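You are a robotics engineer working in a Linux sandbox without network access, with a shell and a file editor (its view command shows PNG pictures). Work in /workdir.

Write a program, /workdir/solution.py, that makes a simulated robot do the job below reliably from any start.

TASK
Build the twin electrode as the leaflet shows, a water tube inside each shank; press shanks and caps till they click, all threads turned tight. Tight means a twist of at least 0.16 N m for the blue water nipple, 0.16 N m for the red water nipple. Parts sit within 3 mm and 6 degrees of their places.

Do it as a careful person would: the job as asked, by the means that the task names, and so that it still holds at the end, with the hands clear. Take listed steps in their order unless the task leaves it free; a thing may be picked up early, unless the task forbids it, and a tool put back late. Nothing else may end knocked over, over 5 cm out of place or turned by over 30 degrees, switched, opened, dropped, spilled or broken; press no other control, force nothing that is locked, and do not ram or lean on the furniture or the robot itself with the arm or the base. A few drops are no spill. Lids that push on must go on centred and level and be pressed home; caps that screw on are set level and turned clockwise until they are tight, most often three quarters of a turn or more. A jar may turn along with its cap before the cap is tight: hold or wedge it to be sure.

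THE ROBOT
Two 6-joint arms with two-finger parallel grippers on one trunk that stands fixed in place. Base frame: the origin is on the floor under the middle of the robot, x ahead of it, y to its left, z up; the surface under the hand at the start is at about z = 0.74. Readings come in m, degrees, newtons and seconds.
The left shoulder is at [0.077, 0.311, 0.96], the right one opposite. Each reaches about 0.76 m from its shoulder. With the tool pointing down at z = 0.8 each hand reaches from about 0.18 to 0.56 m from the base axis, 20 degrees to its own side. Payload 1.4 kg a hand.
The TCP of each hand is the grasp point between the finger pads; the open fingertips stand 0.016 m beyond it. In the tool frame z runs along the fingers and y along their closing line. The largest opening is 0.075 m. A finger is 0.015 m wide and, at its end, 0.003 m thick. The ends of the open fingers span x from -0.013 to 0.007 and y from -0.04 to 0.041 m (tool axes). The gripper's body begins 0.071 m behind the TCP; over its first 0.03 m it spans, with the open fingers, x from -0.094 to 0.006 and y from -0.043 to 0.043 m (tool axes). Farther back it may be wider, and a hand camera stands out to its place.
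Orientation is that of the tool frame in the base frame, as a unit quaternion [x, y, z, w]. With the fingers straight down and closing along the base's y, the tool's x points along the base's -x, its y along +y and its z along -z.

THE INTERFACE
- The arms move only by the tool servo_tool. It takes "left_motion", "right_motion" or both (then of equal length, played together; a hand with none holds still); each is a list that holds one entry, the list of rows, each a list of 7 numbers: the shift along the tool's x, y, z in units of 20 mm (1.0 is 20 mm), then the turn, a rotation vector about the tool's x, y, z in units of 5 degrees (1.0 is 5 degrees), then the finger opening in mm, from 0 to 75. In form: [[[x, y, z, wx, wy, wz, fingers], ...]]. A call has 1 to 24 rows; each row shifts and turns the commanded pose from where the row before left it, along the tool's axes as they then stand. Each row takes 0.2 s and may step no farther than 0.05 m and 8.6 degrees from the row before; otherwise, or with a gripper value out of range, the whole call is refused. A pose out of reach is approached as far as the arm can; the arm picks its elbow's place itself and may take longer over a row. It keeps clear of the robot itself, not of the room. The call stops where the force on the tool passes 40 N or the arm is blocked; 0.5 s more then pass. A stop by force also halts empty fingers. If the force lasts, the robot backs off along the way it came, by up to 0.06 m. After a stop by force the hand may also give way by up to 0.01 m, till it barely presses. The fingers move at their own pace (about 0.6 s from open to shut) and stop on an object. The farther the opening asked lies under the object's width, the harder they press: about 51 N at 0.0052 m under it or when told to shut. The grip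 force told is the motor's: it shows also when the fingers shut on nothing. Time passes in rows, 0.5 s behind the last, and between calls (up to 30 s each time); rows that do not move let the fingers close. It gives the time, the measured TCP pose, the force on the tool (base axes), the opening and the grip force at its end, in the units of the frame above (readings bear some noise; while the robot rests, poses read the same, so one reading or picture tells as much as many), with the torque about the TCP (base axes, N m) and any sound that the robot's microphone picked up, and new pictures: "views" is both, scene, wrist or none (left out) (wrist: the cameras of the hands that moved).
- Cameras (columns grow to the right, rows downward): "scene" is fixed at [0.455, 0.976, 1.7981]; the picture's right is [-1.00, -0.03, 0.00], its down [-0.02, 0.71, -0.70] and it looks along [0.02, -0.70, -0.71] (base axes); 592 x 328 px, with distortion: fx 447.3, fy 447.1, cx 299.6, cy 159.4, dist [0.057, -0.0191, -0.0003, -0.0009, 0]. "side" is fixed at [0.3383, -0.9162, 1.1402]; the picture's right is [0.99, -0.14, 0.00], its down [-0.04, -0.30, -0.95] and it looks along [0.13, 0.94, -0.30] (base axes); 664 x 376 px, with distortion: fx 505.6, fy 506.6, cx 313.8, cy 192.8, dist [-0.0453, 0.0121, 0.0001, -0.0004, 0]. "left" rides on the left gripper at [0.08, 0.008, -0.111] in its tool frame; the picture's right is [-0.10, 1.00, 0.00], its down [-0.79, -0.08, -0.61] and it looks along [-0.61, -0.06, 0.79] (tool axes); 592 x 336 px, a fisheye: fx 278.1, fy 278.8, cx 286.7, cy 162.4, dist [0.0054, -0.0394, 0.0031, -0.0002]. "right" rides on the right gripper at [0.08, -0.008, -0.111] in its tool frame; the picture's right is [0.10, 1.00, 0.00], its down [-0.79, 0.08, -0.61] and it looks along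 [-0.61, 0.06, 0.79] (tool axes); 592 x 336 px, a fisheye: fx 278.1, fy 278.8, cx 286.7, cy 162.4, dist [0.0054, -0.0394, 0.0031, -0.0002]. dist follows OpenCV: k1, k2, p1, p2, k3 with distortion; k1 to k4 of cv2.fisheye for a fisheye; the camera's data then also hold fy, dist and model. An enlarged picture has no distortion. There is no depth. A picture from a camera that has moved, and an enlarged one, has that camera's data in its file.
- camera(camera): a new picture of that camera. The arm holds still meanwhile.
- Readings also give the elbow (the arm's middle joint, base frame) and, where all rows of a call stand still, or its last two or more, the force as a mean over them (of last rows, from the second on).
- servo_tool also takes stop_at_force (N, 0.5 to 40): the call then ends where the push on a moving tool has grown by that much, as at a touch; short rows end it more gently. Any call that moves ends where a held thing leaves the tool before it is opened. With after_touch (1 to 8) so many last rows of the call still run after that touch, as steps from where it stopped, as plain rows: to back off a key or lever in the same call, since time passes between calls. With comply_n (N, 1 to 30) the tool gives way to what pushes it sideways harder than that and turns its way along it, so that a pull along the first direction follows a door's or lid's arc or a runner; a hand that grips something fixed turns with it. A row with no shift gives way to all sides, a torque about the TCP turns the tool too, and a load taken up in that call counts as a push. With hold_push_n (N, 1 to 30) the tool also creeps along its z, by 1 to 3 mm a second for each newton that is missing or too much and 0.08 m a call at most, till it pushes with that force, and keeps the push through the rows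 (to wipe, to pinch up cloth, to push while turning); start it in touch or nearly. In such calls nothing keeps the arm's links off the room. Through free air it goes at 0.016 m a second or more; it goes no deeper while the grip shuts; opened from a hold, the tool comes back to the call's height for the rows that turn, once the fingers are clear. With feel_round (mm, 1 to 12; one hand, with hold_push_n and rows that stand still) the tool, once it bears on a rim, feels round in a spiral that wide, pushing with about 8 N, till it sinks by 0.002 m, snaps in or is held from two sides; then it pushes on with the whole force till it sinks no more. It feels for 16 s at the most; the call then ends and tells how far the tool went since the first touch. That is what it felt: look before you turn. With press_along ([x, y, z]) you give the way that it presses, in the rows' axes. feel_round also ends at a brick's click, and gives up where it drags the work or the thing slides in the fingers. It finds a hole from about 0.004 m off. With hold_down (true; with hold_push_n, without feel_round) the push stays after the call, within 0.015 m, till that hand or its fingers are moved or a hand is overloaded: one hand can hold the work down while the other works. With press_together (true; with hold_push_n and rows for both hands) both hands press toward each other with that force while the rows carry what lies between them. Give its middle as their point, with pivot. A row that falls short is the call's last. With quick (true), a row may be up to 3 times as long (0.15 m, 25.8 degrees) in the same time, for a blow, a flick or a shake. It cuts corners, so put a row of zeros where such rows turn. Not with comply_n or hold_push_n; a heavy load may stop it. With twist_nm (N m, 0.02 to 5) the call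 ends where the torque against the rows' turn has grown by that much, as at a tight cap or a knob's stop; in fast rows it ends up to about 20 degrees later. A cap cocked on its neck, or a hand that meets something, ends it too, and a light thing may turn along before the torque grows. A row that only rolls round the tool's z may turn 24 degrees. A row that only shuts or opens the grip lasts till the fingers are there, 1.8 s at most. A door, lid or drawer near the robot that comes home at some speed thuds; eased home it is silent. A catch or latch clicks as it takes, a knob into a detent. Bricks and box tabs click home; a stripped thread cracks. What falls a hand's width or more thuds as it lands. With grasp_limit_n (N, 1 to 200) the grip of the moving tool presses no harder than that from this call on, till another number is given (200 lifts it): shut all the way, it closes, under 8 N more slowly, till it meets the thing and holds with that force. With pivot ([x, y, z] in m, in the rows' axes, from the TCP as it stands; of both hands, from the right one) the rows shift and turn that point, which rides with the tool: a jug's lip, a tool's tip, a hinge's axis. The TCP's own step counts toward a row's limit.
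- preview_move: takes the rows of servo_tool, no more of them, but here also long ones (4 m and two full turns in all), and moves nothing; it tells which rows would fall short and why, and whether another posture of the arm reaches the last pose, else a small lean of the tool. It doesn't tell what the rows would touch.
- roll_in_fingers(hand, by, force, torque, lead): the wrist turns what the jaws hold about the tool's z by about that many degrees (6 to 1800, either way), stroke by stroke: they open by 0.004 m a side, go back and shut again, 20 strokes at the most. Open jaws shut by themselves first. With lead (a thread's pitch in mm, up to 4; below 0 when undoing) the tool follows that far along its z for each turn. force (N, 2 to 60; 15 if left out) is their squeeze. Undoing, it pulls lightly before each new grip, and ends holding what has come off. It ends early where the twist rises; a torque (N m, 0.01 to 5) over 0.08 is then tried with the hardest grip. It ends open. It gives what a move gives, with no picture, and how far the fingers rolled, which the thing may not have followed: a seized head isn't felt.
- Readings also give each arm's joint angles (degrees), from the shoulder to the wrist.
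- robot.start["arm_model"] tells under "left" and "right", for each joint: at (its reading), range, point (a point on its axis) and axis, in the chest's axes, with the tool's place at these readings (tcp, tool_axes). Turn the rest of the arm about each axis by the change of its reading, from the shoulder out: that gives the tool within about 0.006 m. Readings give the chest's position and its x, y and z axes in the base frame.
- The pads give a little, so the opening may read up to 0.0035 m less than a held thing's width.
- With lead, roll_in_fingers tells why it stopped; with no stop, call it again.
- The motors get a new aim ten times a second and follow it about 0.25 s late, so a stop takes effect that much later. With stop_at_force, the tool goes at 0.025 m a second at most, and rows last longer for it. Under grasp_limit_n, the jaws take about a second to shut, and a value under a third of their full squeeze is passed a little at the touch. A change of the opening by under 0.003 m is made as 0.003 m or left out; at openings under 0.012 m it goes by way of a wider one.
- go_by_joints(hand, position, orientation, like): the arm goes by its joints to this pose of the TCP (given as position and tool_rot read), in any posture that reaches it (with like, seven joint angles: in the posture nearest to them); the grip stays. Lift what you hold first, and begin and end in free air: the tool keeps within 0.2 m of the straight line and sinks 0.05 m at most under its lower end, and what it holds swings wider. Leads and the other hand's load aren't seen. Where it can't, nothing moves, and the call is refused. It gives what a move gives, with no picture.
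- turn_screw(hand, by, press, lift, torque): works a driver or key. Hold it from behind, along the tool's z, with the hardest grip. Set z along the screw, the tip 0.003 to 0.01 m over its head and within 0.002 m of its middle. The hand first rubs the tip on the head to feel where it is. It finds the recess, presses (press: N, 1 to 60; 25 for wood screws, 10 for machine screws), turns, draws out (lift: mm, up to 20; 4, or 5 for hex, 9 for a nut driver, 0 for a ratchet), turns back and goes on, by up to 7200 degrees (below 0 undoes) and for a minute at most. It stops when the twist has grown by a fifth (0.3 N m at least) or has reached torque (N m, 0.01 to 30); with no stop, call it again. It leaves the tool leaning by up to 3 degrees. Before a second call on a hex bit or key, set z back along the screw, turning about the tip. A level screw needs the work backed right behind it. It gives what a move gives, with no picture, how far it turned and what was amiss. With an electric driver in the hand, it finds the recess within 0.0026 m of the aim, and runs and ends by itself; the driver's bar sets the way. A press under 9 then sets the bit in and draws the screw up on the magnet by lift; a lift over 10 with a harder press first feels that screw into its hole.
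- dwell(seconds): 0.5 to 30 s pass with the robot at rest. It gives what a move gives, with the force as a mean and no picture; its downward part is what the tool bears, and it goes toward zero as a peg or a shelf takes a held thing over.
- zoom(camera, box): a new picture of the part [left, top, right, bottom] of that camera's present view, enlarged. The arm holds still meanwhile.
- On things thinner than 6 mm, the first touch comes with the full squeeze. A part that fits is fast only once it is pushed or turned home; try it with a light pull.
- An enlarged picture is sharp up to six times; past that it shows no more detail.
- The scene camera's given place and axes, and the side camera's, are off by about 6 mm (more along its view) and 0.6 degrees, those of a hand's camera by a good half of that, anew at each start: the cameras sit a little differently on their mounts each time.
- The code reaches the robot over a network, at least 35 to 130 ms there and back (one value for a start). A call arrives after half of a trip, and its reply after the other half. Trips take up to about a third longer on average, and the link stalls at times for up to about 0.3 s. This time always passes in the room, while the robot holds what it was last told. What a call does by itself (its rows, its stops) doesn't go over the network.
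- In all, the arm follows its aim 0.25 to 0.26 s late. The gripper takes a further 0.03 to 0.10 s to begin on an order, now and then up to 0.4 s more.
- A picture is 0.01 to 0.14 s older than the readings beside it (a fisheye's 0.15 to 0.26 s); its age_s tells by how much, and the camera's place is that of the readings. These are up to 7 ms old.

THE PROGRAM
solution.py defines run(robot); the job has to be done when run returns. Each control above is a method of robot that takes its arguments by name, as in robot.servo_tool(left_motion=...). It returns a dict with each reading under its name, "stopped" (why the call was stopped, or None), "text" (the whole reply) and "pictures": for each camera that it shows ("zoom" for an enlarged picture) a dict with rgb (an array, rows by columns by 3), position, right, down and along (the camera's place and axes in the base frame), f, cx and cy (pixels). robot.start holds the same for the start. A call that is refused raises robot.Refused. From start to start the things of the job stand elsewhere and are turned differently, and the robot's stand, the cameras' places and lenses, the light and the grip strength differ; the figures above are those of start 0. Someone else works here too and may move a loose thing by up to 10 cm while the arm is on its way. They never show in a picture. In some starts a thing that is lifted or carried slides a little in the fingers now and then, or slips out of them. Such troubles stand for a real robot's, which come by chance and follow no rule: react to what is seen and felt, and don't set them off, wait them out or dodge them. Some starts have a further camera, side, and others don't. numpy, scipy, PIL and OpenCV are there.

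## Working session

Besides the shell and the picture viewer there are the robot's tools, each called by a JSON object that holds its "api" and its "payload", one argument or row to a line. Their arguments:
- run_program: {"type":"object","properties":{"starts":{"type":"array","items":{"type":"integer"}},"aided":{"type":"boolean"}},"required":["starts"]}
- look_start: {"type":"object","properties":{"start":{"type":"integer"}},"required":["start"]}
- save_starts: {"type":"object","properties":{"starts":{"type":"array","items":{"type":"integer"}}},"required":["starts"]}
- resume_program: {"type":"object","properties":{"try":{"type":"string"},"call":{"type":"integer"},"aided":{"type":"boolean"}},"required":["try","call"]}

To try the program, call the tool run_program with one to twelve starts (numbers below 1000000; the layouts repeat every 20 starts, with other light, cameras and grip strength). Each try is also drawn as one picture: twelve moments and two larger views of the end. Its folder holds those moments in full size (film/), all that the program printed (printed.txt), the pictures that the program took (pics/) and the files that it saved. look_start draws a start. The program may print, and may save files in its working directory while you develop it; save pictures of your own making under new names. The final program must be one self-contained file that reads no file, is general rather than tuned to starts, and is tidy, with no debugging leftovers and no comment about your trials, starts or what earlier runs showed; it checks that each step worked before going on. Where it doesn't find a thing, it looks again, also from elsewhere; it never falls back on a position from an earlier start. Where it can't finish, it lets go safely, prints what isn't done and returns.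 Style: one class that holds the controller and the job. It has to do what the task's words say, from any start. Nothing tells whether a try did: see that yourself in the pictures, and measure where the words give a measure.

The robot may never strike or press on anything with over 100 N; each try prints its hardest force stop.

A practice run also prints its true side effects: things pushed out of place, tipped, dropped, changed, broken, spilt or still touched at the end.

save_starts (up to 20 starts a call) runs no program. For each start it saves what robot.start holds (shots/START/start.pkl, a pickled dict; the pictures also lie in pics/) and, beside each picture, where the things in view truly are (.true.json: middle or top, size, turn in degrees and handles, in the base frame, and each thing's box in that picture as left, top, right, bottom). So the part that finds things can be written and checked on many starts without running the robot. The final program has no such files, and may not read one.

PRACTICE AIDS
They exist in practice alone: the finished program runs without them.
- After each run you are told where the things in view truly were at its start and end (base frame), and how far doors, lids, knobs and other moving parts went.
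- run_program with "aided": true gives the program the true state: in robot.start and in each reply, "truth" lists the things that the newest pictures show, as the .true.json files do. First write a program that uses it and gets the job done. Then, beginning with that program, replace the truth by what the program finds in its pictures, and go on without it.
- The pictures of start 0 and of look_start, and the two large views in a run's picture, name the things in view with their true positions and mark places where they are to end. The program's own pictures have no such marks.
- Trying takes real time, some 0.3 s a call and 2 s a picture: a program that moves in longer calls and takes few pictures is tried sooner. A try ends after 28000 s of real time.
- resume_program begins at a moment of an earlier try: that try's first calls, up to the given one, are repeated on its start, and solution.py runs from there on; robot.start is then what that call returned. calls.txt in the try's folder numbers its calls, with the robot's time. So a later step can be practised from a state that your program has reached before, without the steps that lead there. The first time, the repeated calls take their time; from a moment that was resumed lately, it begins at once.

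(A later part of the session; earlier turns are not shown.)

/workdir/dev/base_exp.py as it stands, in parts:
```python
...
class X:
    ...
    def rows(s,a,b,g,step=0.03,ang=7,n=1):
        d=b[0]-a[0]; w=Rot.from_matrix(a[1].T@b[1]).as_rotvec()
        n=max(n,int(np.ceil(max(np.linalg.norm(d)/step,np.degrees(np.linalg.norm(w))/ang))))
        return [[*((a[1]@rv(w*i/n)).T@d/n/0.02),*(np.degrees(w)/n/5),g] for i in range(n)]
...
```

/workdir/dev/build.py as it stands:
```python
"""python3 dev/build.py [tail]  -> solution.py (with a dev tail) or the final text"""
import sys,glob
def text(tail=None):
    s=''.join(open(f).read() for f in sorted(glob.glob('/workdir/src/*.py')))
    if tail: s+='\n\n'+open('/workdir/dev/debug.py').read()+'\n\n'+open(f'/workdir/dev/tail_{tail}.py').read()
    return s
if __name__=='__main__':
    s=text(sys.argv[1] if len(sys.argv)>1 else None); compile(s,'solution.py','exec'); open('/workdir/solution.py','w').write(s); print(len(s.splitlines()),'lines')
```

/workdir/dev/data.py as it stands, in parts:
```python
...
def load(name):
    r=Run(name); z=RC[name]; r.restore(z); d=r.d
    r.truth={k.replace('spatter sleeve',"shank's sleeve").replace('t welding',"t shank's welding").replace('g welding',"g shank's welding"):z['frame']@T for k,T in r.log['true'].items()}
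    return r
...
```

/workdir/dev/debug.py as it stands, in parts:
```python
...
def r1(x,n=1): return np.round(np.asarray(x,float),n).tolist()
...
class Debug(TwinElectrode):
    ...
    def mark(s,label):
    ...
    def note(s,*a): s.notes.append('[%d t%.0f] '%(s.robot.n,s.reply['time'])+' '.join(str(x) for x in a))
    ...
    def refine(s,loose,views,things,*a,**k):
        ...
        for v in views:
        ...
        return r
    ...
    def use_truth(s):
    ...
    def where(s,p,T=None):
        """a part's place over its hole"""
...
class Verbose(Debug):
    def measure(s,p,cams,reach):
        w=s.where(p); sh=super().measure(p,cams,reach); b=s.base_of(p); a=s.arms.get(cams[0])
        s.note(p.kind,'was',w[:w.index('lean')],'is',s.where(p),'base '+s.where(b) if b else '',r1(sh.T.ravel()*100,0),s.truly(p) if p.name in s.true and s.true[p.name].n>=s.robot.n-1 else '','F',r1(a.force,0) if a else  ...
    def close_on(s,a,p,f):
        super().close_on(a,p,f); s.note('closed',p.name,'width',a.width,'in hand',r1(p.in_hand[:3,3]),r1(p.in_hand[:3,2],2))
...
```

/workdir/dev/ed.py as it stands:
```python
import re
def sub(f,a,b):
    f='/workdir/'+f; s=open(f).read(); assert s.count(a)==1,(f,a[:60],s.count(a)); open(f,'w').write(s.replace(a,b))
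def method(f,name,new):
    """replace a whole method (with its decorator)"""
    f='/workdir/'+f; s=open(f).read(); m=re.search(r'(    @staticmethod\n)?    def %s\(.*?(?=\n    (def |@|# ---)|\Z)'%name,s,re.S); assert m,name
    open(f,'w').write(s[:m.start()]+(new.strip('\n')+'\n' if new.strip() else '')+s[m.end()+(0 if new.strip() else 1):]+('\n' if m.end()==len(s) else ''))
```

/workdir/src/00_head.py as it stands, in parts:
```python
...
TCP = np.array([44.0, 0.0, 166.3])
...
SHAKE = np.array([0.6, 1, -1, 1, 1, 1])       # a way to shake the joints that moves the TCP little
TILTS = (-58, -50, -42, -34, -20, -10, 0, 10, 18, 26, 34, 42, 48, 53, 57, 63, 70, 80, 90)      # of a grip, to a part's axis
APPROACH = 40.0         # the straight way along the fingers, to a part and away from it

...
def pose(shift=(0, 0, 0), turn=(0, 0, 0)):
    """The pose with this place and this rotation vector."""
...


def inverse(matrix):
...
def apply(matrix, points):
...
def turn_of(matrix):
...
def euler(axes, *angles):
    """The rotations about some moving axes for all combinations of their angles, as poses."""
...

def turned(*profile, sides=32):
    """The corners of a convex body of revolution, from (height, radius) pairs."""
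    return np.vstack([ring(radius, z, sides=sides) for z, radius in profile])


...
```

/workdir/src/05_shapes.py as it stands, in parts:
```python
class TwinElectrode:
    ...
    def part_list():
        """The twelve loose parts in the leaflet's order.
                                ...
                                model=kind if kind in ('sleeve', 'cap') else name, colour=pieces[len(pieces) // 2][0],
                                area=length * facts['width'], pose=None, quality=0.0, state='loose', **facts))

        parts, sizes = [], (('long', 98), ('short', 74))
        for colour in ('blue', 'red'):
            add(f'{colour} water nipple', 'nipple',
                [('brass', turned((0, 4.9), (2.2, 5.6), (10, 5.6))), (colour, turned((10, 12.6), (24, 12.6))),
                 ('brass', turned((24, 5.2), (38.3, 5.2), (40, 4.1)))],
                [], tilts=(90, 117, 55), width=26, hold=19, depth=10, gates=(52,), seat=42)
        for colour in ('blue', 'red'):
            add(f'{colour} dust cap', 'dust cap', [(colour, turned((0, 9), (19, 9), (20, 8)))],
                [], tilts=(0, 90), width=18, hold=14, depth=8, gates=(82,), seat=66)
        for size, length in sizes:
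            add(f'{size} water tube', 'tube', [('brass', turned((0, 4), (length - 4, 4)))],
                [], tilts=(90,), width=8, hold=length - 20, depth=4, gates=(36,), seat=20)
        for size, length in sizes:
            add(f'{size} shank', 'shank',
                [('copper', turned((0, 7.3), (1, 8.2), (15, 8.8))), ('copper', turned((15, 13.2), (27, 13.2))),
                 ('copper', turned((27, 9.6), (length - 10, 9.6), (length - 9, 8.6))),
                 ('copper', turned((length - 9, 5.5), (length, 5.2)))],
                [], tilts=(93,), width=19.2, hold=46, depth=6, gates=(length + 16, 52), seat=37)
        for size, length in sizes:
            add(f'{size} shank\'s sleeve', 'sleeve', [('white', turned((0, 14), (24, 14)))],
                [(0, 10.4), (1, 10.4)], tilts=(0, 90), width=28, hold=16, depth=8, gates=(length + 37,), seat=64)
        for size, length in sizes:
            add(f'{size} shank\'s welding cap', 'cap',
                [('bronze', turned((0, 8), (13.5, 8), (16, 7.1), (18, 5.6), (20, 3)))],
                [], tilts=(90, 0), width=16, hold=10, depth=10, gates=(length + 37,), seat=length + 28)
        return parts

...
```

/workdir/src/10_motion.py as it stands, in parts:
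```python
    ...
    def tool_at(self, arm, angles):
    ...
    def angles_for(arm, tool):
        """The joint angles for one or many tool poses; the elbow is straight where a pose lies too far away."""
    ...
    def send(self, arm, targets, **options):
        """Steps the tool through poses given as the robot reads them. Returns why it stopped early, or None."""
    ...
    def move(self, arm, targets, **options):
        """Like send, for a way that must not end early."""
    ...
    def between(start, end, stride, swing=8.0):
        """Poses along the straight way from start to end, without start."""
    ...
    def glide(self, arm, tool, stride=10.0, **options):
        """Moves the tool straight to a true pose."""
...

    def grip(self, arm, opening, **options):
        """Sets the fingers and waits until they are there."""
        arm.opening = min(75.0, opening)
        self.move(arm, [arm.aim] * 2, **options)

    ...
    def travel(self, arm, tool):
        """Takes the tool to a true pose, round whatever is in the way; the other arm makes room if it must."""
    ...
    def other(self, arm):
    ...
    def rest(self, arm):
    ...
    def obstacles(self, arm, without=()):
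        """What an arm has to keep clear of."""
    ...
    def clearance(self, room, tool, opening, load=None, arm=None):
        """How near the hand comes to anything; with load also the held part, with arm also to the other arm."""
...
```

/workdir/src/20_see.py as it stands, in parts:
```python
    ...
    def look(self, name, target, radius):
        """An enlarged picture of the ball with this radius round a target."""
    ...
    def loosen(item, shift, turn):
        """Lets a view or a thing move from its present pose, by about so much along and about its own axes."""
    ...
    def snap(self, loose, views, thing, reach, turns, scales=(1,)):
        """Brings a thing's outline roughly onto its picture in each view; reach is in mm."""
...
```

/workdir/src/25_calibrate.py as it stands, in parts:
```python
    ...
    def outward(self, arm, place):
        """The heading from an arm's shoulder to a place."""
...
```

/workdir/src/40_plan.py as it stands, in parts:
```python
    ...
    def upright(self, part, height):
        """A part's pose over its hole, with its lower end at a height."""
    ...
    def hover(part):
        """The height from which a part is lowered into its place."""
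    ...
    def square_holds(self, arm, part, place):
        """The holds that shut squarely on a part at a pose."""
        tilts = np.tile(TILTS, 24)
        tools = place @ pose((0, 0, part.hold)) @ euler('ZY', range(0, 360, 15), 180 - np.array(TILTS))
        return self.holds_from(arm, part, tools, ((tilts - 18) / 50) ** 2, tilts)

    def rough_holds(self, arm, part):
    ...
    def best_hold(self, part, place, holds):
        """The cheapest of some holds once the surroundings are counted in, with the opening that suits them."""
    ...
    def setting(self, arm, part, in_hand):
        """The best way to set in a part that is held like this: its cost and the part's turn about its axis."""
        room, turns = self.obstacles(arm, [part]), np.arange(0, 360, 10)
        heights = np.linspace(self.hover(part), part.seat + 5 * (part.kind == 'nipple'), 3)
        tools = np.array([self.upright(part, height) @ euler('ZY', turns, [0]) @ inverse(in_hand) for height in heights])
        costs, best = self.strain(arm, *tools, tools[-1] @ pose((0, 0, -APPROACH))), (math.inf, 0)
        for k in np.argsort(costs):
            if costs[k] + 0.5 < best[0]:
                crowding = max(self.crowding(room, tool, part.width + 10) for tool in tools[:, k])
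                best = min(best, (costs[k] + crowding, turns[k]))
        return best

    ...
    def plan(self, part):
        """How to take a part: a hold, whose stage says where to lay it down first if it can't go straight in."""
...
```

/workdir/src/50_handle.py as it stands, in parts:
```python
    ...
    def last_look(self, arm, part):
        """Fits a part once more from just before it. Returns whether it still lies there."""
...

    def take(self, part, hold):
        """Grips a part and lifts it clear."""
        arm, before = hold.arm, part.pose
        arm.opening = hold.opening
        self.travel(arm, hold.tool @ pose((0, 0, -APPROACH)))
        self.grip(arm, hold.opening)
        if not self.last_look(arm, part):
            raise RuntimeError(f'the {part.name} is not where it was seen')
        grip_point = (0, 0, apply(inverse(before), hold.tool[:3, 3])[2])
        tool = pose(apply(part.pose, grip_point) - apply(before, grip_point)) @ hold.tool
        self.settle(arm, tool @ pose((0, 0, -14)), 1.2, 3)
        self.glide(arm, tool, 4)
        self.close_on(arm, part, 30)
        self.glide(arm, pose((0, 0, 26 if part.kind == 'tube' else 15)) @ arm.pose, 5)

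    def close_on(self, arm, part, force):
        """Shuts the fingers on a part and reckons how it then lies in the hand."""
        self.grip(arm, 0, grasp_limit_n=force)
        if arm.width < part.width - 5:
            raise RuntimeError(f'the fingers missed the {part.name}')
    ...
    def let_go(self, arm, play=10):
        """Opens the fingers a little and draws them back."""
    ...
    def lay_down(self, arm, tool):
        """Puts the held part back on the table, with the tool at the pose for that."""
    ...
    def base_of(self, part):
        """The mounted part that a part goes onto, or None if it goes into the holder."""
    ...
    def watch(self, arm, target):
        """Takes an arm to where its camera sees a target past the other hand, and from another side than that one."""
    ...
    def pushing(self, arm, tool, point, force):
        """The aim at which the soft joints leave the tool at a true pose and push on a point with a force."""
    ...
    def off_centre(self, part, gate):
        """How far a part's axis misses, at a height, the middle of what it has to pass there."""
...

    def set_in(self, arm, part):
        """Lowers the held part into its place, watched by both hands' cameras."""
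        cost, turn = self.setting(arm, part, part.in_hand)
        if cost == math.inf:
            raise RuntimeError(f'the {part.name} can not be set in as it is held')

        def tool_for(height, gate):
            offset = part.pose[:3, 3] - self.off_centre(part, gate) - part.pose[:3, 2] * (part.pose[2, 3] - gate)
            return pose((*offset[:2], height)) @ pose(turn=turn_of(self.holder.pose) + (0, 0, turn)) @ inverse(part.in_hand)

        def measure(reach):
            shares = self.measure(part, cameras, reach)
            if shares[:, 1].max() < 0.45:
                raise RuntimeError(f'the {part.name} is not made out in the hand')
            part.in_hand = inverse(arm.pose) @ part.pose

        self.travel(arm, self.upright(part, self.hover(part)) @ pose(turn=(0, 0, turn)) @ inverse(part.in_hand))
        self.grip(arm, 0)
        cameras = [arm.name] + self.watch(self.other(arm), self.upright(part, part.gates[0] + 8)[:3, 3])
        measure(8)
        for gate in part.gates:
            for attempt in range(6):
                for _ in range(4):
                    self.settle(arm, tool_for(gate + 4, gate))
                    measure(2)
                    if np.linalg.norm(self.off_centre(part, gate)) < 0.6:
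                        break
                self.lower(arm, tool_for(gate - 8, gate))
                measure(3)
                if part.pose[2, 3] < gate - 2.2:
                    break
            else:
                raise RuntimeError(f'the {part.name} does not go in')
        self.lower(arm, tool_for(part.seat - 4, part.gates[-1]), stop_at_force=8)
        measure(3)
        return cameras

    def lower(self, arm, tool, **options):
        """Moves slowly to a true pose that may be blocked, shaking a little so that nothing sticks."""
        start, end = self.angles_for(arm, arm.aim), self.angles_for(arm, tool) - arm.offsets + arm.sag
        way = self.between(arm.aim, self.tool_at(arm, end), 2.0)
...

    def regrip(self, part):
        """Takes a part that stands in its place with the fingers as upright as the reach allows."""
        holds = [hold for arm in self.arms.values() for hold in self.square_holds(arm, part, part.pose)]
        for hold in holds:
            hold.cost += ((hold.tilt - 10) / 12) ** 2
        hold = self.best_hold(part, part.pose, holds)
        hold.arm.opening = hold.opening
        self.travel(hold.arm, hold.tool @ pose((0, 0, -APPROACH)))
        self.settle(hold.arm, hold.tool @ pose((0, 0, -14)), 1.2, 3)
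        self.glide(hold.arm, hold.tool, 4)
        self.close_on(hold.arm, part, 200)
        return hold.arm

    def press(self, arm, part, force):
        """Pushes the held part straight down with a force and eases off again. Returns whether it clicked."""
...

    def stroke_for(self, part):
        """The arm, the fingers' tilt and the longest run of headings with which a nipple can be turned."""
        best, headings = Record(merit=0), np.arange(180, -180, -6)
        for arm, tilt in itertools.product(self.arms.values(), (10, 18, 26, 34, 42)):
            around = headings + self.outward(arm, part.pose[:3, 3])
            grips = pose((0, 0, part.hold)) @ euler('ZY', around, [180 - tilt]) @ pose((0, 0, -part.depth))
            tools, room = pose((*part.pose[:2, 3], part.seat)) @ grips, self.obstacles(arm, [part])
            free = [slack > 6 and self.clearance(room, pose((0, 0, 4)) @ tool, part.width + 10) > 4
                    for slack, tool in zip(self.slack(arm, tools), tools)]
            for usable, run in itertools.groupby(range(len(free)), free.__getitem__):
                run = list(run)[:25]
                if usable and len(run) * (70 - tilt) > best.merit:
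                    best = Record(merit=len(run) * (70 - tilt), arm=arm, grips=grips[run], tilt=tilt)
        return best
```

View /workdir/dev/t.png

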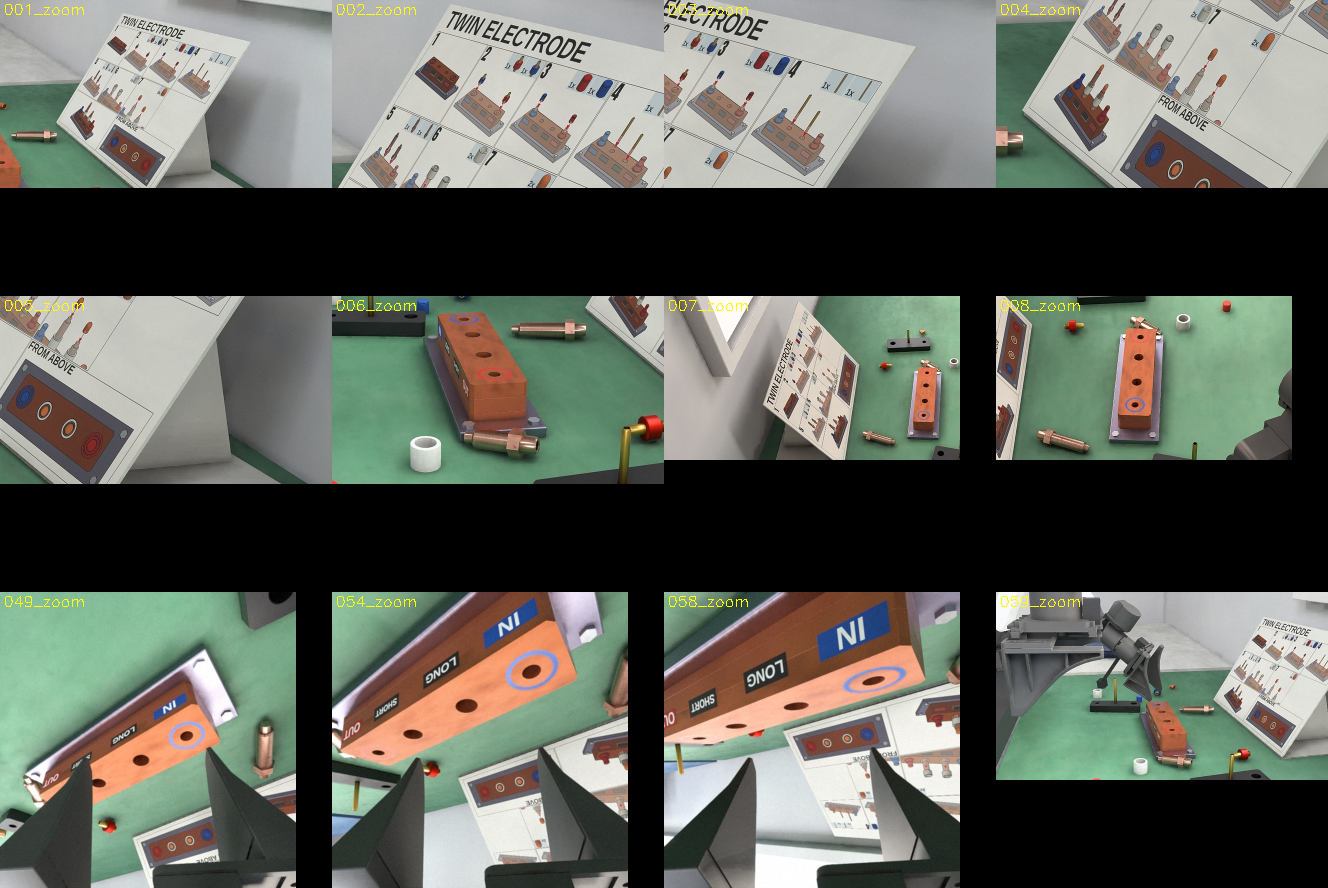

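```bash
cd /workdir; cat > dev/e.py <<'E'
from ed import *
method('src/10_motion.py','settle','''
    def settle(self, arm, tool, tolerance=0.5, tries=5, blocked=False):
        """Moves to a true pose nearby. A fading shake frees the joints from friction; what they miss is added.

        With blocked, something may hold the tool up, and its height is left as it comes.
        """
        for _ in range(tries):
            aim = self.angles_for(arm, tool) - arm.offsets + arm.sag
            way = self.between(arm.aim, self.tool_at(arm, aim), 6)[:-1]
            way += [self.tool_at(arm, aim + SHAKE * size) for size in (0.5, -0.45, 0.4, -0.3, 0.2, -0.1, 0, 0)]
            self.move(arm, way)
            goal = pose((0, 0, blocked * (arm.pose[2, 3] - tool[2, 3]))) @ tool
            if np.linalg.norm((arm.pose - goal)[:3, 3] * (1, 1, 0.5)) < tolerance:
                break
            arm.sag = arm.sag + 0.7 * (self.angles_for(arm, goal) - arm.angles)
''')
sub('src/40_plan.py',"180 - np.array(TILTS))\n","180 - np.array(TILTS)) @ PAD\n")
sub('src/00_head.py',"\n\ndef turned(","\n\ndef turned(") 
sub('src/40_plan.py',"180 - np.array(TILTS)) @ PAD\n","180 - np.array(TILTS))\n        tools = tools @ pose((PAD, 0, 0))\n")
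sub('src/00_head.py',"APPROACH = 40.0 ","PAD = 2.5               # how far the middle of the finger pads lies beside the TCP\nAPPROACH = 40.0 ")
f='src/50_handle.py'
method(f,'measure','''
    def measure(self, part, cameras, reach, play=3.0):
        """Fits a part, what it goes onto and the holder to pictures from several sides. Returns how well it fits.

        play is how far the part may be to the side of where it is thought to be.
        """
        base = self.base_of(part)
        target = apply(part.pose, (0, 0, min(part.length, 40) / 4))
        views = [self.look(name, target, 55) for name in cameras]
        things = [self.holder, part] + ([base] if base else [])
        loose = [self.loosen(view, 1.5, 0.3) for view in views]
        loose += [self.loosen(part, (play, play, 3), (1.7 * play, 1.7 * play, 0.01))]
        loose += [self.loosen(thing, 0.5, (1, 1, 0.01)) for thing in things[2:]]
        self.snap(loose, views, part, reach, (-5, 0, 5))
        return self.refine(loose, views, things, (14, 10, 6, 4, 3, 2))
''')
method(f,'set_in','''
    def set_in(self, arm, part):
        """Lowers the held part into its place, watched by both hands' cameras."""
        cost, turn = self.setting(arm, part, part.in_hand)
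        if cost == math.inf:
            raise RuntimeError(f'the {part.name} can not be set in as it is held')

        def tool_for(height, gate):
            offset = part.pose[:3, 3] - self.off_centre(part, gate) - part.pose[:3, 2] * (part.pose[2, 3] - gate)
            return pose((*offset[:2], height)) @ pose(turn=turn_of(self.holder.pose) + (0, 0, turn)) @ inverse(part.in_hand)

        def measure(reach):
            shares = self.measure(part, cameras, reach)
            if shares[:, 1].max() < 0.45:
                raise RuntimeError(f'the {part.name} is not made out in the hand')
            part.in_hand = inverse(arm.pose) @ part.pose

        def enters(gate):
            for _ in range(4):
                self.settle(arm, tool_for(gate - 4.5, gate), tries=1, blocked=True)
                if part.pose[2, 3] < gate - 2.2:
                    break
            measure(3)
            return part.pose[2, 3] < gate - 2

        self.travel(arm, self.upright(part, self.hover(part)) @ pose(turn=(0, 0, turn)) @ inverse(part.in_hand))
        self.grip(arm, 0)
        cameras = [arm.name] + self.watch(self.other(arm), self.upright(part, part.gates[0] + 8)[:3, 3])
        measure(8)
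        for gate in part.gates:
            for _ in range(5):
                for _ in range(3):
                    self.settle(arm, tool_for(gate + 3.5, gate), 0.7, 4)
                    expected = part.pose[:3, 3]
                    measure(2)
                    if np.linalg.norm(part.pose[:3, 3] - expected) < 0.7:
                        break
                if enters(gate):
                    break
            else:
                raise RuntimeError(f'the {part.name} does not go in')
        self.settle(arm, tool_for(part.rest - 2, part.gates[-1]), tries=2, blocked=True)
        measure(3)
        return cameras
''')
method(f,'lower','')
method(f,'take','''
    def take(self, part, hold):
        """Grips a part and lifts it clear."""
        arm, before = hold.arm, part.pose
        arm.opening = hold.opening
        self.travel(arm, hold.tool @ pose((0, 0, -APPROACH)))
        self.grip(arm, hold.opening)
        if not self.last_look(arm, part):
            raise RuntimeError(f'the {part.name} is not where it was seen')
        grip_point = (0, 0, apply(inverse(before), hold.tool[:3, 3])[2])
        self.close_in(arm, pose(apply(part.pose, grip_point) - apply(before, grip_point)) @ hold.tool)
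        self.close_on(arm, part, 30)
        self.glide(arm, pose((0, 0, 26 if part.kind == 'tube' else 15)) @ arm.pose, 5)

    def close_in(self, arm, tool):
        """Takes the open fingers the last of the way, along their axis."""
        self.settle(arm, tool @ pose((0, 0, -14)), 1.2, 3)
        self.glide(arm, tool, 4)
''')
method(f,'regrip','''
    def regrip(self, part):
        """Takes a part that stands in its place with the fingers as upright as the reach allows."""
        holds = [hold for arm in self.arms.values() for hold in self.square_holds(arm, part, part.pose)]
        for hold in holds:
            hold.cost += ((hold.tilt - 10) / 12) ** 2
        hold = self.best_hold(part, part.pose, holds)
        hold.arm.opening = hold.opening
        self.travel(hold.arm, hold.tool @ pose((0, 0, -APPROACH)))
        self.close_in(hold.arm, hold.tool)
        self.settle(hold.arm, hold.tool, 1, 2)
        self.close_on(hold.arm, part, 200)
        return hold.arm
''')
method(f,'stroke_for','''
    def stroke_for(self, part):
        """The arm and the longest run of tool poses with which a nipple can be turned clockwise."""
        best, headings = Record(merit=0), np.arange(180, -180, -7.5)
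        for arm, tilt in itertools.product(self.arms.values(), (10, 18, 26, 34, 42)):
            turns = euler('ZY', headings + self.outward(arm, part.pose[:3, 3]), [180 - tilt])
            tools = pose(self.upright(part, part.seat + part.hold)[:3, 3]) @ turns @ pose((PAD, 0, -part.depth))
            room = self.obstacles(arm, [part])
            free = [slack > 6 and self.clearance(room, pose((0, 0, 4)) @ tool, part.width + 10) > 4
                    for slack, tool in zip(self.slack(arm, tools), tools)]
            for usable, run in itertools.groupby(range(len(free)), free.__getitem__):
                run = list(run)[:22]
                if usable and len(run) * (70 - tilt) > best.merit:
                    best = Record(merit=len(run) * (70 - tilt), arm=arm, tools=tools[run])
        return best.arm, best.tools

    def seated(self, part, camera):
        """Whether a picture shows a part that stands in its place all the way down."""
        part.pose = self.upright(part, part.pose[2, 3])
        return self.measure(part, [camera], 7, 0.3)[0, 1] > 0.4 and part.pose[2, 3] < part.seat + 1

    def screw(self, part):
        """Turns a nipple stroke by stroke, until it is down and has stopped the hand twice."""
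        arm, tools = self.stroke_for(part)
        axis, stops = self.upright(part, part.seat)[:3, 3], 0
        arm.opening = part.width + 10
        self.travel(arm, tools[0] @ pose((0, 0, -APPROACH)))
        self.close_in(arm, tools[0])
        for _ in range(400 // len(tools)):
            self.settle(arm, tools[0], 1.2, 2)
            self.grip(arm, 0, grasp_limit_n=40)
            if arm.width < part.width - 4:
                raise RuntimeError(f'the fingers missed the {part.name}')
            stop = self.send(arm, [self.pushing(arm, tool, axis, (0, 0, -3)) for tool in tools], twist_nm=0.3)
            self.note('stroke', arm.width, r1(arm.moment, 2), r1(arm.force))
            reached = np.argmax([np.trace(inverse(tool) @ arm.pose) for tool in tools])
            way = [self.pushing(arm, tool, axis, (0, 0, 0)) for tool in tools[reached::-1]]
            self.send(arm, self.between(arm.aim, way[0], 10))
            self.grip(arm, part.width + 10)
            stops = stops + 1 if stop else 0
            if stops >= 2 and self.seated(part, arm.name):
                return self.let_go(arm)
            self.move(arm, way)
        raise RuntimeError(f'the {part.name} does not get tight')
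''')
f='src/05_shapes.py'
sub(f,"gates=(52,), seat=42","gates=(52,), rest=48, seat=42")
sub(f,"gates=(82,), seat=66","gates=(82,), rest=66, seat=66")
sub(f,"gates=(36,), seat=20","gates=(36,), rest=20, seat=20")
sub(f,"52), seat=37","52), rest=39, seat=37")
sub(f,"37,), seat=64","37,), rest=64, seat=64")
sub(f,"37,), seat=length + 28","37,), rest=length + 30, seat=length + 28")
sub('src/40_plan.py',"part.seat + 5 * (part.kind == 'nipple')","part.rest")
E
python3 dev/e.py
cat > dev/tail_x.py <<'E'
SAVED=('013_start0',98)
class Test(Verbose):
    def main(s):
        for p,q in zip(s.parts,s.part_list()):
            for k in ('rest','seat','gates','shape','hold','depth'): setattr(p,k,getattr(q,k))
        p=s.parts[0]; s.screw(p); p.state='done'; p.pose=s.upright(p,p.seat); s.mark('screwed')
        p=s.parts[2]; h=s.plan(p); a=h.arm; s.note('plan',p.name,a.name,h.tilt,h.opening,h.stage)
        s.take(p,h); cams=s.set_in(a,p); s.mark('in'); s.let_go(a); s.measure(p,cams,3); s.mark('released')
E
python3 dev/build.py x
```

```text
1422 lines
```

{"api": "resume_program", "payload": {
  "try": "013_start0",
  "call": 98,
  "aided": true
}}

```text
start 0: the program ran to its end; ended at 322 s after 70 calls; force stops 0; side effects: none; picture: runs/016_start0/film.png
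truly, at the start (base frame, m): long water tube middle [0.417, 0.211, 0.791], turned -100.0 degrees; spatter sleeve middle [0.367, 0.345, 0.752], turned -39.0 degrees; short water tube middle [0.601, -0.274, 0.779], turned -83.0 degrees; spatter sleeve middle [0.44, -0.18, 0.752], turned -46.0 degrees; long shank middle [0.651, 0.148, 0.752], turned 164.0 degrees; welding cap middle [0.633, 0.402, 0.748], turned 121.0 degrees; blue water nipple middle [0.567, 0.334, 0.753], turned -104.0 degrees; blue dust cap middle [0.498, 0.275, 0.75], turned -81.0 degrees; short shank middle [0.517, -0.164, 0.752], turned 148.0 degrees; welding cap middle [0.556, -0.353, 0.748], turned -149.0 degrees; red water nipple middle [0.669, -0.158, 0.753], turned -173.0 degrees; red dust cap middle [0.346, -0.24, 0.75], turned -51.0 degrees; long shank block middle [0.417, 0.211, 0.75], turned -100.0 degrees
truly, at the end (base frame, m): long water tube middle [0.417, 0.211, 0.791], turned -100.0 degrees; spatter sleeve middle [0.367, 0.345, 0.752], turned -39.0 degrees; short water tube middle [0.601, -0.274, 0.779], turned -83.0 degrees; spatter sleeve middle [0.44, -0.18, 0.752], turned -46.0 degrees; long shank middle [0.651, 0.148, 0.752], turned 164.0 degrees; welding cap middle [0.633, 0.402, 0.748], turned 121.0 degrees; blue water nipple middle [0.525, 0.09, 0.802], turned 173.0 degrees; blue dust cap middle [0.498, 0.275, 0.75], turned -81.0 degrees; short shank middle [0.517, -0.164, 0.752], turned 148.0 degrees; welding cap middle [0.556, -0.353, 0.748], turned -149.0 degrees; red water nipple middle [0.669, -0.158, 0.753], turned -173.0 degrees; red dust cap middle [0.346, -0.24, 0.75], turned -51.0 degrees; long shank block middle [0.417, 0.211, 0.75], turned -100.0 degrees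; leaflet middle [0.844, 0.047, 0.873], turned -87.0 degrees; short shank block middle [0.601, -0.274, 0.75], turned -83.0 degrees
nt call last):
  File "solution.py", line 1402, in run
    try: d.main()
         ~~~~~~^^
  File "solution.py", line 1420, in main
    p=s.parts[0]; s.screw(p); p.state='done'; p.pose=s.upright(p,p.seat); s.mark('screwed')
                  ~~~~~~~^^^
  File "solution.py", line 1315, in screw
    self.grip(arm, part.width + 10)
    ~~~~~~~~~^^^^^^^^^^^^^^^^^^^^^^
  File "solution.py", line 353, in grip
    self.move(arm, [arm.aim] * 2, **options)
    ~~~~~~~~~^^^^^^^^^^^^^^^^^^^^^^^^^^^^^^^
  File "solution.py", line 321, in move
    raise RuntimeError(f'the {arm.name} arm was stopped: {stop}')
RuntimeError: the left arm was stopped: left hand out of reach, approached as far as the arm can

real 144 s, cpu 1 s, sim 322 s, calls 168, pics 0
```

```bash
cd /workdir; cut -c1-220 runs/016_start0/notes.txt
```

```text
[105 t154] stroke 24.299999999999997 [0.07, 0.25, 0.27] [-5.0, 1.7, 3.5]
[111 t170] stroke 24.5 [0.02, 0.22, 0.17] [5.1, -2.2, 3.2]
[117 t186] stroke 24.5 [-0.08, 0.16, 0.2] [5.5, -2.8, 3.0]
[123 t203] stroke 24.8 [-0.01, 0.41, 0.2] [-2.1, 1.2, 2.4]
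[129 t219] stroke 24.8 [0.0, 0.32, 0.24] [-1.7, 0.9, 1.5]
[135 t236] stroke 24.5 [0.0, 0.42, 0.22] [1.6, -1.2, 3.6]
[141 t253] stroke 24.299999999999997 [0.04, 0.41, 0.27] [4.9, -2.3, 3.9]
[147 t269] stroke 24.299999999999997 [0.04, 0.4, 0.28] [1.2, -1.6, 3.5]
[153 t286] stroke 24.299999999999997 [-0.2, -0.07, 0.11] [-7.6, 3.9, 3.1]
[159 t301] stroke 24.0 [-0.11, 0.08, 0.42] [2.7, -1.7, 3.9]
[166 t319] stroke 24.299999999999997 [-0.06, 0.02, 0.33] [2.6, -1.3, 2.7]
[168 t320]   < left hand out of reach, approached as far as the arm can: row 1 (row 1: the arm can't take that pose from this posture; short by 0.0 m and 3.0 degrees)
[168 t322] Traceback (most recent call last):
  File "solution.py", line 1402, in run
    try: d.main()
         ~~~~~~^^
  File "solution.py", line 1420, in main
    p=s.parts[0]; s.screw(p); p.state='done'; p.pose=s.upright(p,p.seat); s.mark('screwed')
                  ~~~~~~~^^^
  File "solution.py", line 1315, in screw
    self.grip(arm, part.width + 10)
    ~~~~~~~~~^^^^^^^^^^^^^^^^^^^^^^
  File "solution.py", line 353, in grip
    self.move(arm, [arm.aim] * 2, **options)
    ~~~~~~~~~^^^^^^^^^^^^^^^^^^^^^^^^^^^^^^^
  File "solution.py", line 321, in move
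    raise RuntimeError(f'the {arm.name} arm was stopped: {stop}')
RuntimeError: the left arm was stopped: left hand out of reach, approached as far as the arm can
```

```bash
cd /workdir; cat > dev/calls.py <<'E'
"""python3 dev/calls.py RUN a b : the calls of a run"""
import pickle,sys,numpy as np
z=pickle.load(open(f'/workdir/runs/{sys.argv[1]}/log.pkl','rb')); a,b=map(int,sys.argv[2:4])
for n,name,k,r in z['calls']:
    if a<=n<=b:
        if name=='zoom': print(n,'zoom',k['camera']); continue
        h='left' if 'left_motion' in k else 'right'; rows=np.array(k[h+'_motion'][0])
        print(n,'t%.0f'%r['time'],h[0],{a:b for a,b in k.items() if 'motion' not in a and a!='views'},len(rows),'g%.0f'%rows[-1,6],np.round(np.array(r[h+'_position'])*1000-(0,0,740),1),'w%.1f'%(r[h+'_width']*1000),'F',np.round(r[h+'_ft_force']),'M',r[h+'_moment'],np.round(r[h+'_joint angles']).astype(int) if len(sys.argv)>4 else '',(r['stopped'] or '')[:60],[x for x in r if 'sound' in x or 'heard' in x])
E
python3 dev/calls.py 016_start0 145 170 j
```

```text
145 t263 l {} 8 g36 [526.8  85.1  70.8] w36.2 F [ 2. -1.  1.] M [-0.02, 0.04, 0.01] [ 23  62   0  47  70 100  99]  []
146 t264 l {'grasp_limit_n': 40} 2 g0 [526.1  85.5  70.7] w24.5 F [ 2. -2.  2.] M [0.07, 0.18, -0.03] [ 23  62   0  47  70 100  99]  []
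147 t269 l {'twist_nm': 0.3} 22 g0 [522.1  91.2  70.5] w24.3 F [ 1. -2.  4.] M [0.04, 0.4, 0.28] [ 25  62   0  49  62  80 -54]  []
148 t270 l {} 2 g0 [522.2  90.8  71.5] w24.3 F [ 7. -4.  0.] M [-0.17, -0.05, 0.03] [ 25  62   0  48  63  81 -54]  []
149 t272 l {} 2 g36 [522.4  91.5  71. ] w36.2 F [-0.  0.  0.] M [0.01, -0.01, 0.03] [ 25  62   0  48  63  80 -54]  []
150 t277 l {} 22 g36 [527.   85.9  70.8] w36.2 F [-5.  1. -1.] M [-0.01, -0.03, -0.05] [ 23  63   0  47  70 100  99]  []
151 t279 l {} 8 g36 [527.   85.4  71.1] w36.2 F [2. 1. 2.] M [0.03, 0.1, 0.01] [ 23  62   0  48  69 100  99]  []
152 t281 l {'grasp_limit_n': 40} 2 g0 [526.3  85.7  71. ] w24.5 F [ 3. -0.  2.] M [0.03, 0.01, -0.04] [ 23  62   0  48  70 100  99]  []
153 t286 l {'twist_nm': 0.3} 22 g0 [521.5  91.3  70. ] w24.3 F [-8.  4.  3.] M [-0.2, -0.07, 0.11] [ 25  62   0  49  63  81 -54]  []
154 t287 l {} 2 g0 [522.2  91.5  70.9] w24.3 F [-0. -0.  1.] M [-0.07, 0.32, 0.05] [ 25  62   0  49  63  81 -55]  []
155 t288 l {} 2 g36 [522.9  91.7  70.9] w36.2 F [1. 0. 1.] M [-0.05, 0.02, 0.03] [ 25  62   0  49  63  81 -55]  []
156 t293 l {} 22 g36 [527.2  85.5  71.5] w36.2 F [ 6. -3.  1.] M [-0.04, 0.01, -0.09] [ 23  62   0  48  69 100  99]  []
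157 t295 l {} 8 g36 [527.   85.   70.9] w36.2 F [0. 0. 1.] M [-0.02, 0.07, 0.01] [ 23  62   0  47  70 100  99]  []
158 t296 l {'grasp_limit_n': 40} 2 g0 [526.   85.4  70.9] w24.5 F [ 2. -0.  2.] M [-0.02, 0.09, 0.02] [ 23  62   0  47  70 100  99]  []
159 t301 l {'twist_nm': 0.3} 22 g0 [523.   87.2  70.8] w24.0 F [ 3. -2.  4.] M [-0.11, 0.08, 0.42] [ 25  62   0  49  62  80 -53]  []
160 t302 l {} 2 g0 [522.7  86.9  70.9] w24.0 F [-6.  2. -0.] M [-0.08, 0.13, 0.31] [ 25  62   0  49  62  80 -53]  []
161 t304 l {} 2 g36 [524.6  90.2  71.2] w36.0 F [-0. -0.  0.] M [-0.06, 0.02, 0.05] [ 25  62   0  49  62  81 -55]  []
162 t309 l {} 22 g36 [527.5  86.6  71.3] w36.0 F [ 3. -1.  2.] M [0.0, 0.02, -0.07] [ 23  62   0  48  69 100  99]  []
163 t311 l {} 8 g36 [527.4  86.3  71.4] w36.0 F [ 4. -2.  1.] M [0.0, 0.01, 0.0] [ 23  62   0  48  69 100  99]  []
164 t313 l {} 8 g36 [526.6  84.8  70.8] w36.0 F [-2.  1.  1.] M [-0.01, 0.02, -0.02] [ 23  63   0  46  71 100 100]  []
165 t314 l {'grasp_limit_n': 40} 2 g0 [525.9  85.3  70.7] w24.5 F [-2.  2. -1.] M [-0.04, -0.06, -0.03] [ 23  63   0  46  71 100 100]  []
166 t319 l {'twist_nm': 0.3} 22 g0 [521.3  91.2  70.4] w24.3 F [ 3. -1.  3.] M [-0.06, 0.02, 0.33] [ 25  62   0  48  64  81 -53]  []
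167 t320 l {} 2 g0 [521.5  91.2  70.6] w24.3 F [-5.  3.  1.] M [0.03, 0.36, 0.27] [ 25  62   0  48  63  81 -53]  []
168 t322 l {} 2 g36 [525.   92.2  71.2] w36.2 F [0. 0. 0.] M [0.02, -0.07, -0.01] [ 25  62   0  48  63  82 -53]  []
```

```bash
cd /workdir; cat > dev/e.py <<'E'
from ed import *
sub('src/10_motion.py',"    def grip(self, arm, opening",'''    def relax(self, arm):
        """Aims where the tool is, so that it presses no more."""
        aim = self.tool_at(arm, arm.angles - arm.offsets + arm.sag)
        self.send(arm, self.between(arm.aim, aim, 10))

    def grip(self, arm, opening''')
f='src/50_handle.py'
method(f,'seated','''
    def standing_height(self, part, camera):
        """How far a part that stands in its place is still above its seat, from one picture."""
        part.pose = self.upright(part, part.pose[2, 3])
        return part.pose[2, 3] - part.seat if self.measure(part, [camera], 7, 0.3)[0, 1] > 0.4 else math.inf
''')
sub(f,"        return part.pose[2, 3] - part.seat if self.measure(part, [camera], 7, 0.3)[0, 1] > 0.4 else math.inf\n",
"        fits = self.measure(part, [camera], 7, 0.3)[0, 1] > 0.4\n        return part.pose[2, 3] - part.seat if fits else math.inf\n")
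method(f,'screw','''
    def stroke(self, arm, part, tools, force):
        """Turns a nipple through some tool poses and comes back open. Returns the twist at the end, in N m."""
        axis = self.upright(part, part.seat)[:3, 3]
        self.settle(arm, tools[0], 1.5, 2)
        self.grip(arm, 0, grasp_limit_n=force)
        if arm.width < part.width - 4:
            raise RuntimeError(f'the fingers missed the {part.name}')
        way = [self.pushing(arm, tool, axis, (0, 0, -3)) for tool in tools]
        back = [self.pushing(arm, tool, axis, (0, 0, 0)) for tool in tools[::-1]]
        self.send(arm, way + back[:1])
        twist = arm.moment[2]
        self.note('stroke', arm.width, r1(arm.moment, 2), r1(arm.force))
        self.relax(arm)
        self.grip(arm, part.width + 10)
        reached = np.argmax([np.trace(inverse(aim) @ arm.aim) for aim in back])
        self.move(arm, self.between(arm.aim, back[reached], 10) + back[reached + 1:])
        return twist

    def screw(self, part):
        """Turns a nipple down with a light grip, then on with a hard one until it twice withstands a firm twist."""
        arm, tools = self.stroke_for(part)
        arm.opening = part.width + 10
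        self.travel(arm, tools[0] @ pose((0, 0, -APPROACH)))
        self.close_in(arm, tools[0])
        for _ in range(400 // len(tools)):
            twist = self.stroke(arm, part, tools, 20)
            if self.standing_height(part, arm.name) < (1.5 if twist > 0.14 else 0.3):
                break
        else:
            raise RuntimeError(f'the {part.name} does not go down')
        twists = [0]
        while min(twists[-2:]) < 0.27:
            if len(twists) > 15:
                raise RuntimeError(f'the {part.name} does not get tight')
            twists.append(self.stroke(arm, part, tools[:7], 200))
        self.let_go(arm)
''')
sub('dev/debug.py',"    def close_on(s,a,p,f):",'''    def travel(s,a,T):
        super().travel(a,T); e=inverse(a.aim)@a.reading
        if np.linalg.norm(e[:3,3])>7 or np.linalg.norm(turn_of(e))>1.5: s.note('AIM OFF',a.name,r1(e[:3,3]),r1(turn_of(e)))
    def refresh(s):
        for p,q in zip(s.parts,s.part_list()):
            for k,v in q.__dict__.items():
                if k not in ('pose','state','quality','name','hole'): setattr(p,k,v)
    def close_on(s,a,p,f):''')
E
python3 dev/e.py
cat > dev/tail_x.py <<'E'
SAVED=('013_start0',98)
class Test(Verbose):
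    def main(s):
        s.refresh()
        p=s.parts[0]; s.screw(p); p.state='done'; p.pose=s.upright(p,p.seat); s.mark('screwed')
        p=s.parts[2]; h=s.plan(p); a=h.arm; s.note('plan',p.name,a.name,h.tilt,h.opening,h.stage)
        s.take(p,h); cams=s.set_in(a,p); s.mark('in'); s.let_go(a); s.measure(p,cams,3); s.mark('released')
E
python3 dev/build.py x
```

```text
1447 lines
```

{"api": "resume_program", "payload": {
  "try": "013_start0",
  "call": 98,
  "aided": true
}}

```text
start 0: the program ran to its end; ended at 161 s after 10 calls; force stops 0; side effects: none; picture: runs/017_start0/film.png
truly, at the start (base frame, m): long water tube middle [0.417, 0.211, 0.791], turned -100.0 degrees; spatter sleeve middle [0.367, 0.345, 0.752], turned -39.0 degrees; short water tube middle [0.601, -0.274, 0.779], turned -83.0 degrees; spatter sleeve middle [0.44, -0.18, 0.752], turned -46.0 degrees; long shank middle [0.651, 0.148, 0.752], turned 164.0 degrees; welding cap middle [0.633, 0.402, 0.748], turned 121.0 degrees; blue water nipple middle [0.567, 0.334, 0.753], turned -104.0 degrees; blue dust cap middle [0.498, 0.275, 0.75], turned -81.0 degrees; short shank middle [0.517, -0.164, 0.752], turned 148.0 degrees; welding cap middle [0.556, -0.353, 0.748], turned -149.0 degrees; red water nipple middle [0.669, -0.158, 0.753], turned -173.0 degrees; red dust cap middle [0.346, -0.24, 0.75], turned -51.0 degrees; long shank block middle [0.417, 0.211, 0.75], turned -100.0 degrees
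truly, at the end (base frame, m): long water tube middle [0.417, 0.211, 0.791], turned -100.0 degrees; spatter sleeve middle [0.367, 0.345, 0.752], turned -39.0 degrees; short water tube middle [0.601, -0.274, 0.779], turned -83.0 degrees; spatter sleeve middle [0.44, -0.18, 0.752], turned -46.0 degrees; long shank middle [0.651, 0.148, 0.752], turned 164.0 degrees; welding cap middle [0.633, 0.402, 0.748], turned 121.0 degrees; blue water nipple middle [0.525, 0.09, 0.808], turned 21.0 degrees; blue dust cap middle [0.498, 0.275, 0.75], turned -81.0 degrees; short shank middle [0.517, -0.164, 0.752], turned 148.0 degrees; welding cap middle [0.556, -0.353, 0.748], turned -149.0 degrees; red water nipple middle [0.669, -0.158, 0.753], turned -173.0 degrees; red dust cap middle [0.346, -0.24, 0.75], turned -51.0 degrees; long shank block middle [0.417, 0.211, 0.75], turned -100.0 degrees; leaflet middle [0.844, 0.047, 0.873], turned -87.0 degrees; short shank block middle [0.601, -0.274, 0.75], turned -83.0 degrees
Traceback (most recent call last):
  File "solution.py", line 1421, in run
    try: d.main()
         ~~~~~~^^
  File "solution.py", line 1445, in main
    p=s.parts[0]; s.screw(p); p.state='done'; p.pose=s.upright(p,p.seat); s.mark('screwed')
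                  ~~~~~~~^^^
  File "solution.py", line 1330, in screw
    if self.standing_height(part, arm.name) < (1.5 if twist > 0.14 else 0.3):
       ~~~~~~~~~~~~~~~~~~~~^^^^^^^^^^^^^^^^
  File "solution.py", line 1301, in standing_height
    fits = self.measure(part, [camera], 7, 0.3)[0, 1] > 0.4
           ~~~~~~~~~~~~^^^^^^^^^^^^^^^^^^^^^^^^
TypeError: Verbose.measure() takes 4 positional arguments but 5 were given

real 20 s, cpu 1 s, sim 161 s, calls 108, pics 0
```

```bash
cd /workdir; cut -c1-220 runs/017_start0/notes.txt
```

```text
[105 t154] stroke 24.8 [-0.12, 0.15, 0.09] [4.9, -1.2, 0.7]
[108 t161] Traceback (most recent call last):
  File "solution.py", line 1421, in run
    try: d.main()
         ~~~~~~^^
  File "solution.py", line 1445, in main
    p=s.parts[0]; s.screw(p); p.state='done'; p.pose=s.upright(p,p.seat); s.mark('screwed')
                  ~~~~~~~^^^
  File "solution.py", line 1330, in screw
    if self.standing_height(part, arm.name) < (1.5 if twist > 0.14 else 0.3):
       ~~~~~~~~~~~~~~~~~~~~^^^^^^^^^^^^^^^^
  File "solution.py", line 1301, in standing_height
    fits = self.measure(part, [camera], 7, 0.3)[0, 1] > 0.4
           ~~~~~~~~~~~~^^^^^^^^^^^^^^^^^^^^^^^^
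TypeError: Verbose.measure() takes 4 positional arguments but 5 were given
```

```bash
cd /workdir; python3 - <<'E'
import sys; sys.path.insert(0,'dev')
from ed import *
sub('dev/debug.py',"def measure(s,p,cams,reach):\n        w=s.where(p); sh=super().measure(p,cams,reach)","def measure(s,p,cams,*k):\n        w=s.where(p); sh=super().measure(p,cams,*k)")
E
cat > dev/tail_x.py <<'E'
SAVED=('013_start0',98)
class Test(Verbose):
    def one(s,p):
        h=s.plan(p); a=h.arm; s.note('PLAN',p.name,a.name,h.tilt,h.opening,r1(h.total),h.stage is not None)
        if h.stage is not None:
            s.take(p,h); s.lay_down(a,h.stage); s.rest(a); s.look('scene',p.pose[:3,3],200); s.note('staged',r1(p.pose[:3,3]),r1(p.pose[:3,2],2)); s.use_truth(); s.note('truly',r1(p.pose[:3,3]),r1(p.pose[:3,2],2)); return s.one(p)
        s.take(p,h); cams=s.set_in(a,p); s.mark('in'); s.let_go(a); s.measure(p,cams,3); p.state='done'; s.mark('released')
        if p.kind=='nipple': s.screw(p); p.pose=s.upright(p,p.seat); s.mark('screwed')
        if p.kind in ('shank','cap','dust cap'):
            a=s.regrip(p)
            for f in (10,20,32):
                c=s.press(a,p,f); s.standing_height(p,a.name)
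                if c: break
            s.let_go(a); s.mark('pressed')
    def main(s):
        s.refresh()
        p=s.parts[0]; s.screw(p); p.state='done'; p.pose=s.upright(p,p.seat); s.mark('screwed')
        for i in (2,4,6,8,10): s.one(s.parts[i])
E
python3 dev/build.py x
```

```text
1458 lines
```

{"api": "resume_program", "payload": {
  "try": "013_start0",
  "call": 98,
  "aided": true
}}

```text
start 0: the program ran to its end; ended at 420 s after 142 calls; force stops 0; side effects: twin dust in is still touched; picture: runs/018_start0/film.png
truly, at the start (base frame, m): long water tube middle [0.417, 0.211, 0.791], turned -100.0 degrees; spatter sleeve middle [0.367, 0.345, 0.752], turned -39.0 degrees; short water tube middle [0.601, -0.274, 0.779], turned -83.0 degrees; spatter sleeve middle [0.44, -0.18, 0.752], turned -46.0 degrees; long shank middle [0.651, 0.148, 0.752], turned 164.0 degrees; welding cap middle [0.633, 0.402, 0.748], turned 121.0 degrees; blue water nipple middle [0.567, 0.334, 0.753], turned -104.0 degrees; blue dust cap middle [0.498, 0.275, 0.75], turned -81.0 degrees; short shank middle [0.517, -0.164, 0.752], turned 148.0 degrees; welding cap middle [0.556, -0.353, 0.748], turned -149.0 degrees; red water nipple middle [0.669, -0.158, 0.753], turned -173.0 degrees; red dust cap middle [0.346, -0.24, 0.75], turned -51.0 degrees; long shank block middle [0.417, 0.211, 0.75], turned -100.0 degrees
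truly, at the end (base frame, m): long water tube middle [0.417, 0.211, 0.791], turned -100.0 degrees; spatter sleeve middle [0.367, 0.345, 0.752], turned -39.0 degrees; short water tube middle [0.601, -0.274, 0.779], turned -83.0 degrees; spatter sleeve middle [0.44, -0.18, 0.752], turned -46.0 degrees; long shank middle [0.651, 0.148, 0.752], turned 164.0 degrees; welding cap middle [0.633, 0.402, 0.748], turned 121.0 degrees; blue water nipple middle [0.525, 0.09, 0.802], turned 173.0 degrees; blue dust cap middle [0.525, 0.091, 0.823], turned -109.0 degrees; short shank middle [0.517, -0.164, 0.752], turned 148.0 degrees; welding cap middle [0.556, -0.353, 0.748], turned -149.0 degrees; red water nipple middle [0.669, -0.158, 0.753], turned -173.0 degrees; red dust cap middle [0.346, -0.24, 0.75], turned -51.0 degrees; long shank block middle [0.417, 0.211, 0.75], turned -100.0 degrees; short shank block middle [0.601, -0.274, 0.75], turned -83.0 degrees; leaflet middle [0.844, 0.047, 0.873], turned -87.0 degrees
ight(p,a.name)
  File "solution.py", line 1280, in press
    self.send(arm, way[::-2] + [way[0]] * 2)
    ~~~~~~~~~^^^^^^^^^^^^^^^^^^^^^^^^^^^^^^^
  File "solution.py", line 310, in send
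    self.read(self.robot.servo_tool(**{arm.name + '_motion': [rows]}, views='none', **options))
              ~~~~~~~~~~~~~~~~~~~~~^^^^^^^^^^^^^^^^^^^^^^^^^^^^^^^^^^^^^^^^^^^^^^^^^^^^^^^^^^^
  File "solution.py", line 1355, in call
    r=f(**k); s.n+=1; d=s._d
           ~~~~~~~~~~~~^^
Refused: row 1 steps farther than a row can; nothing moved

real 241 s, cpu 7 s, sim 420 s, calls 239, pics 25
```

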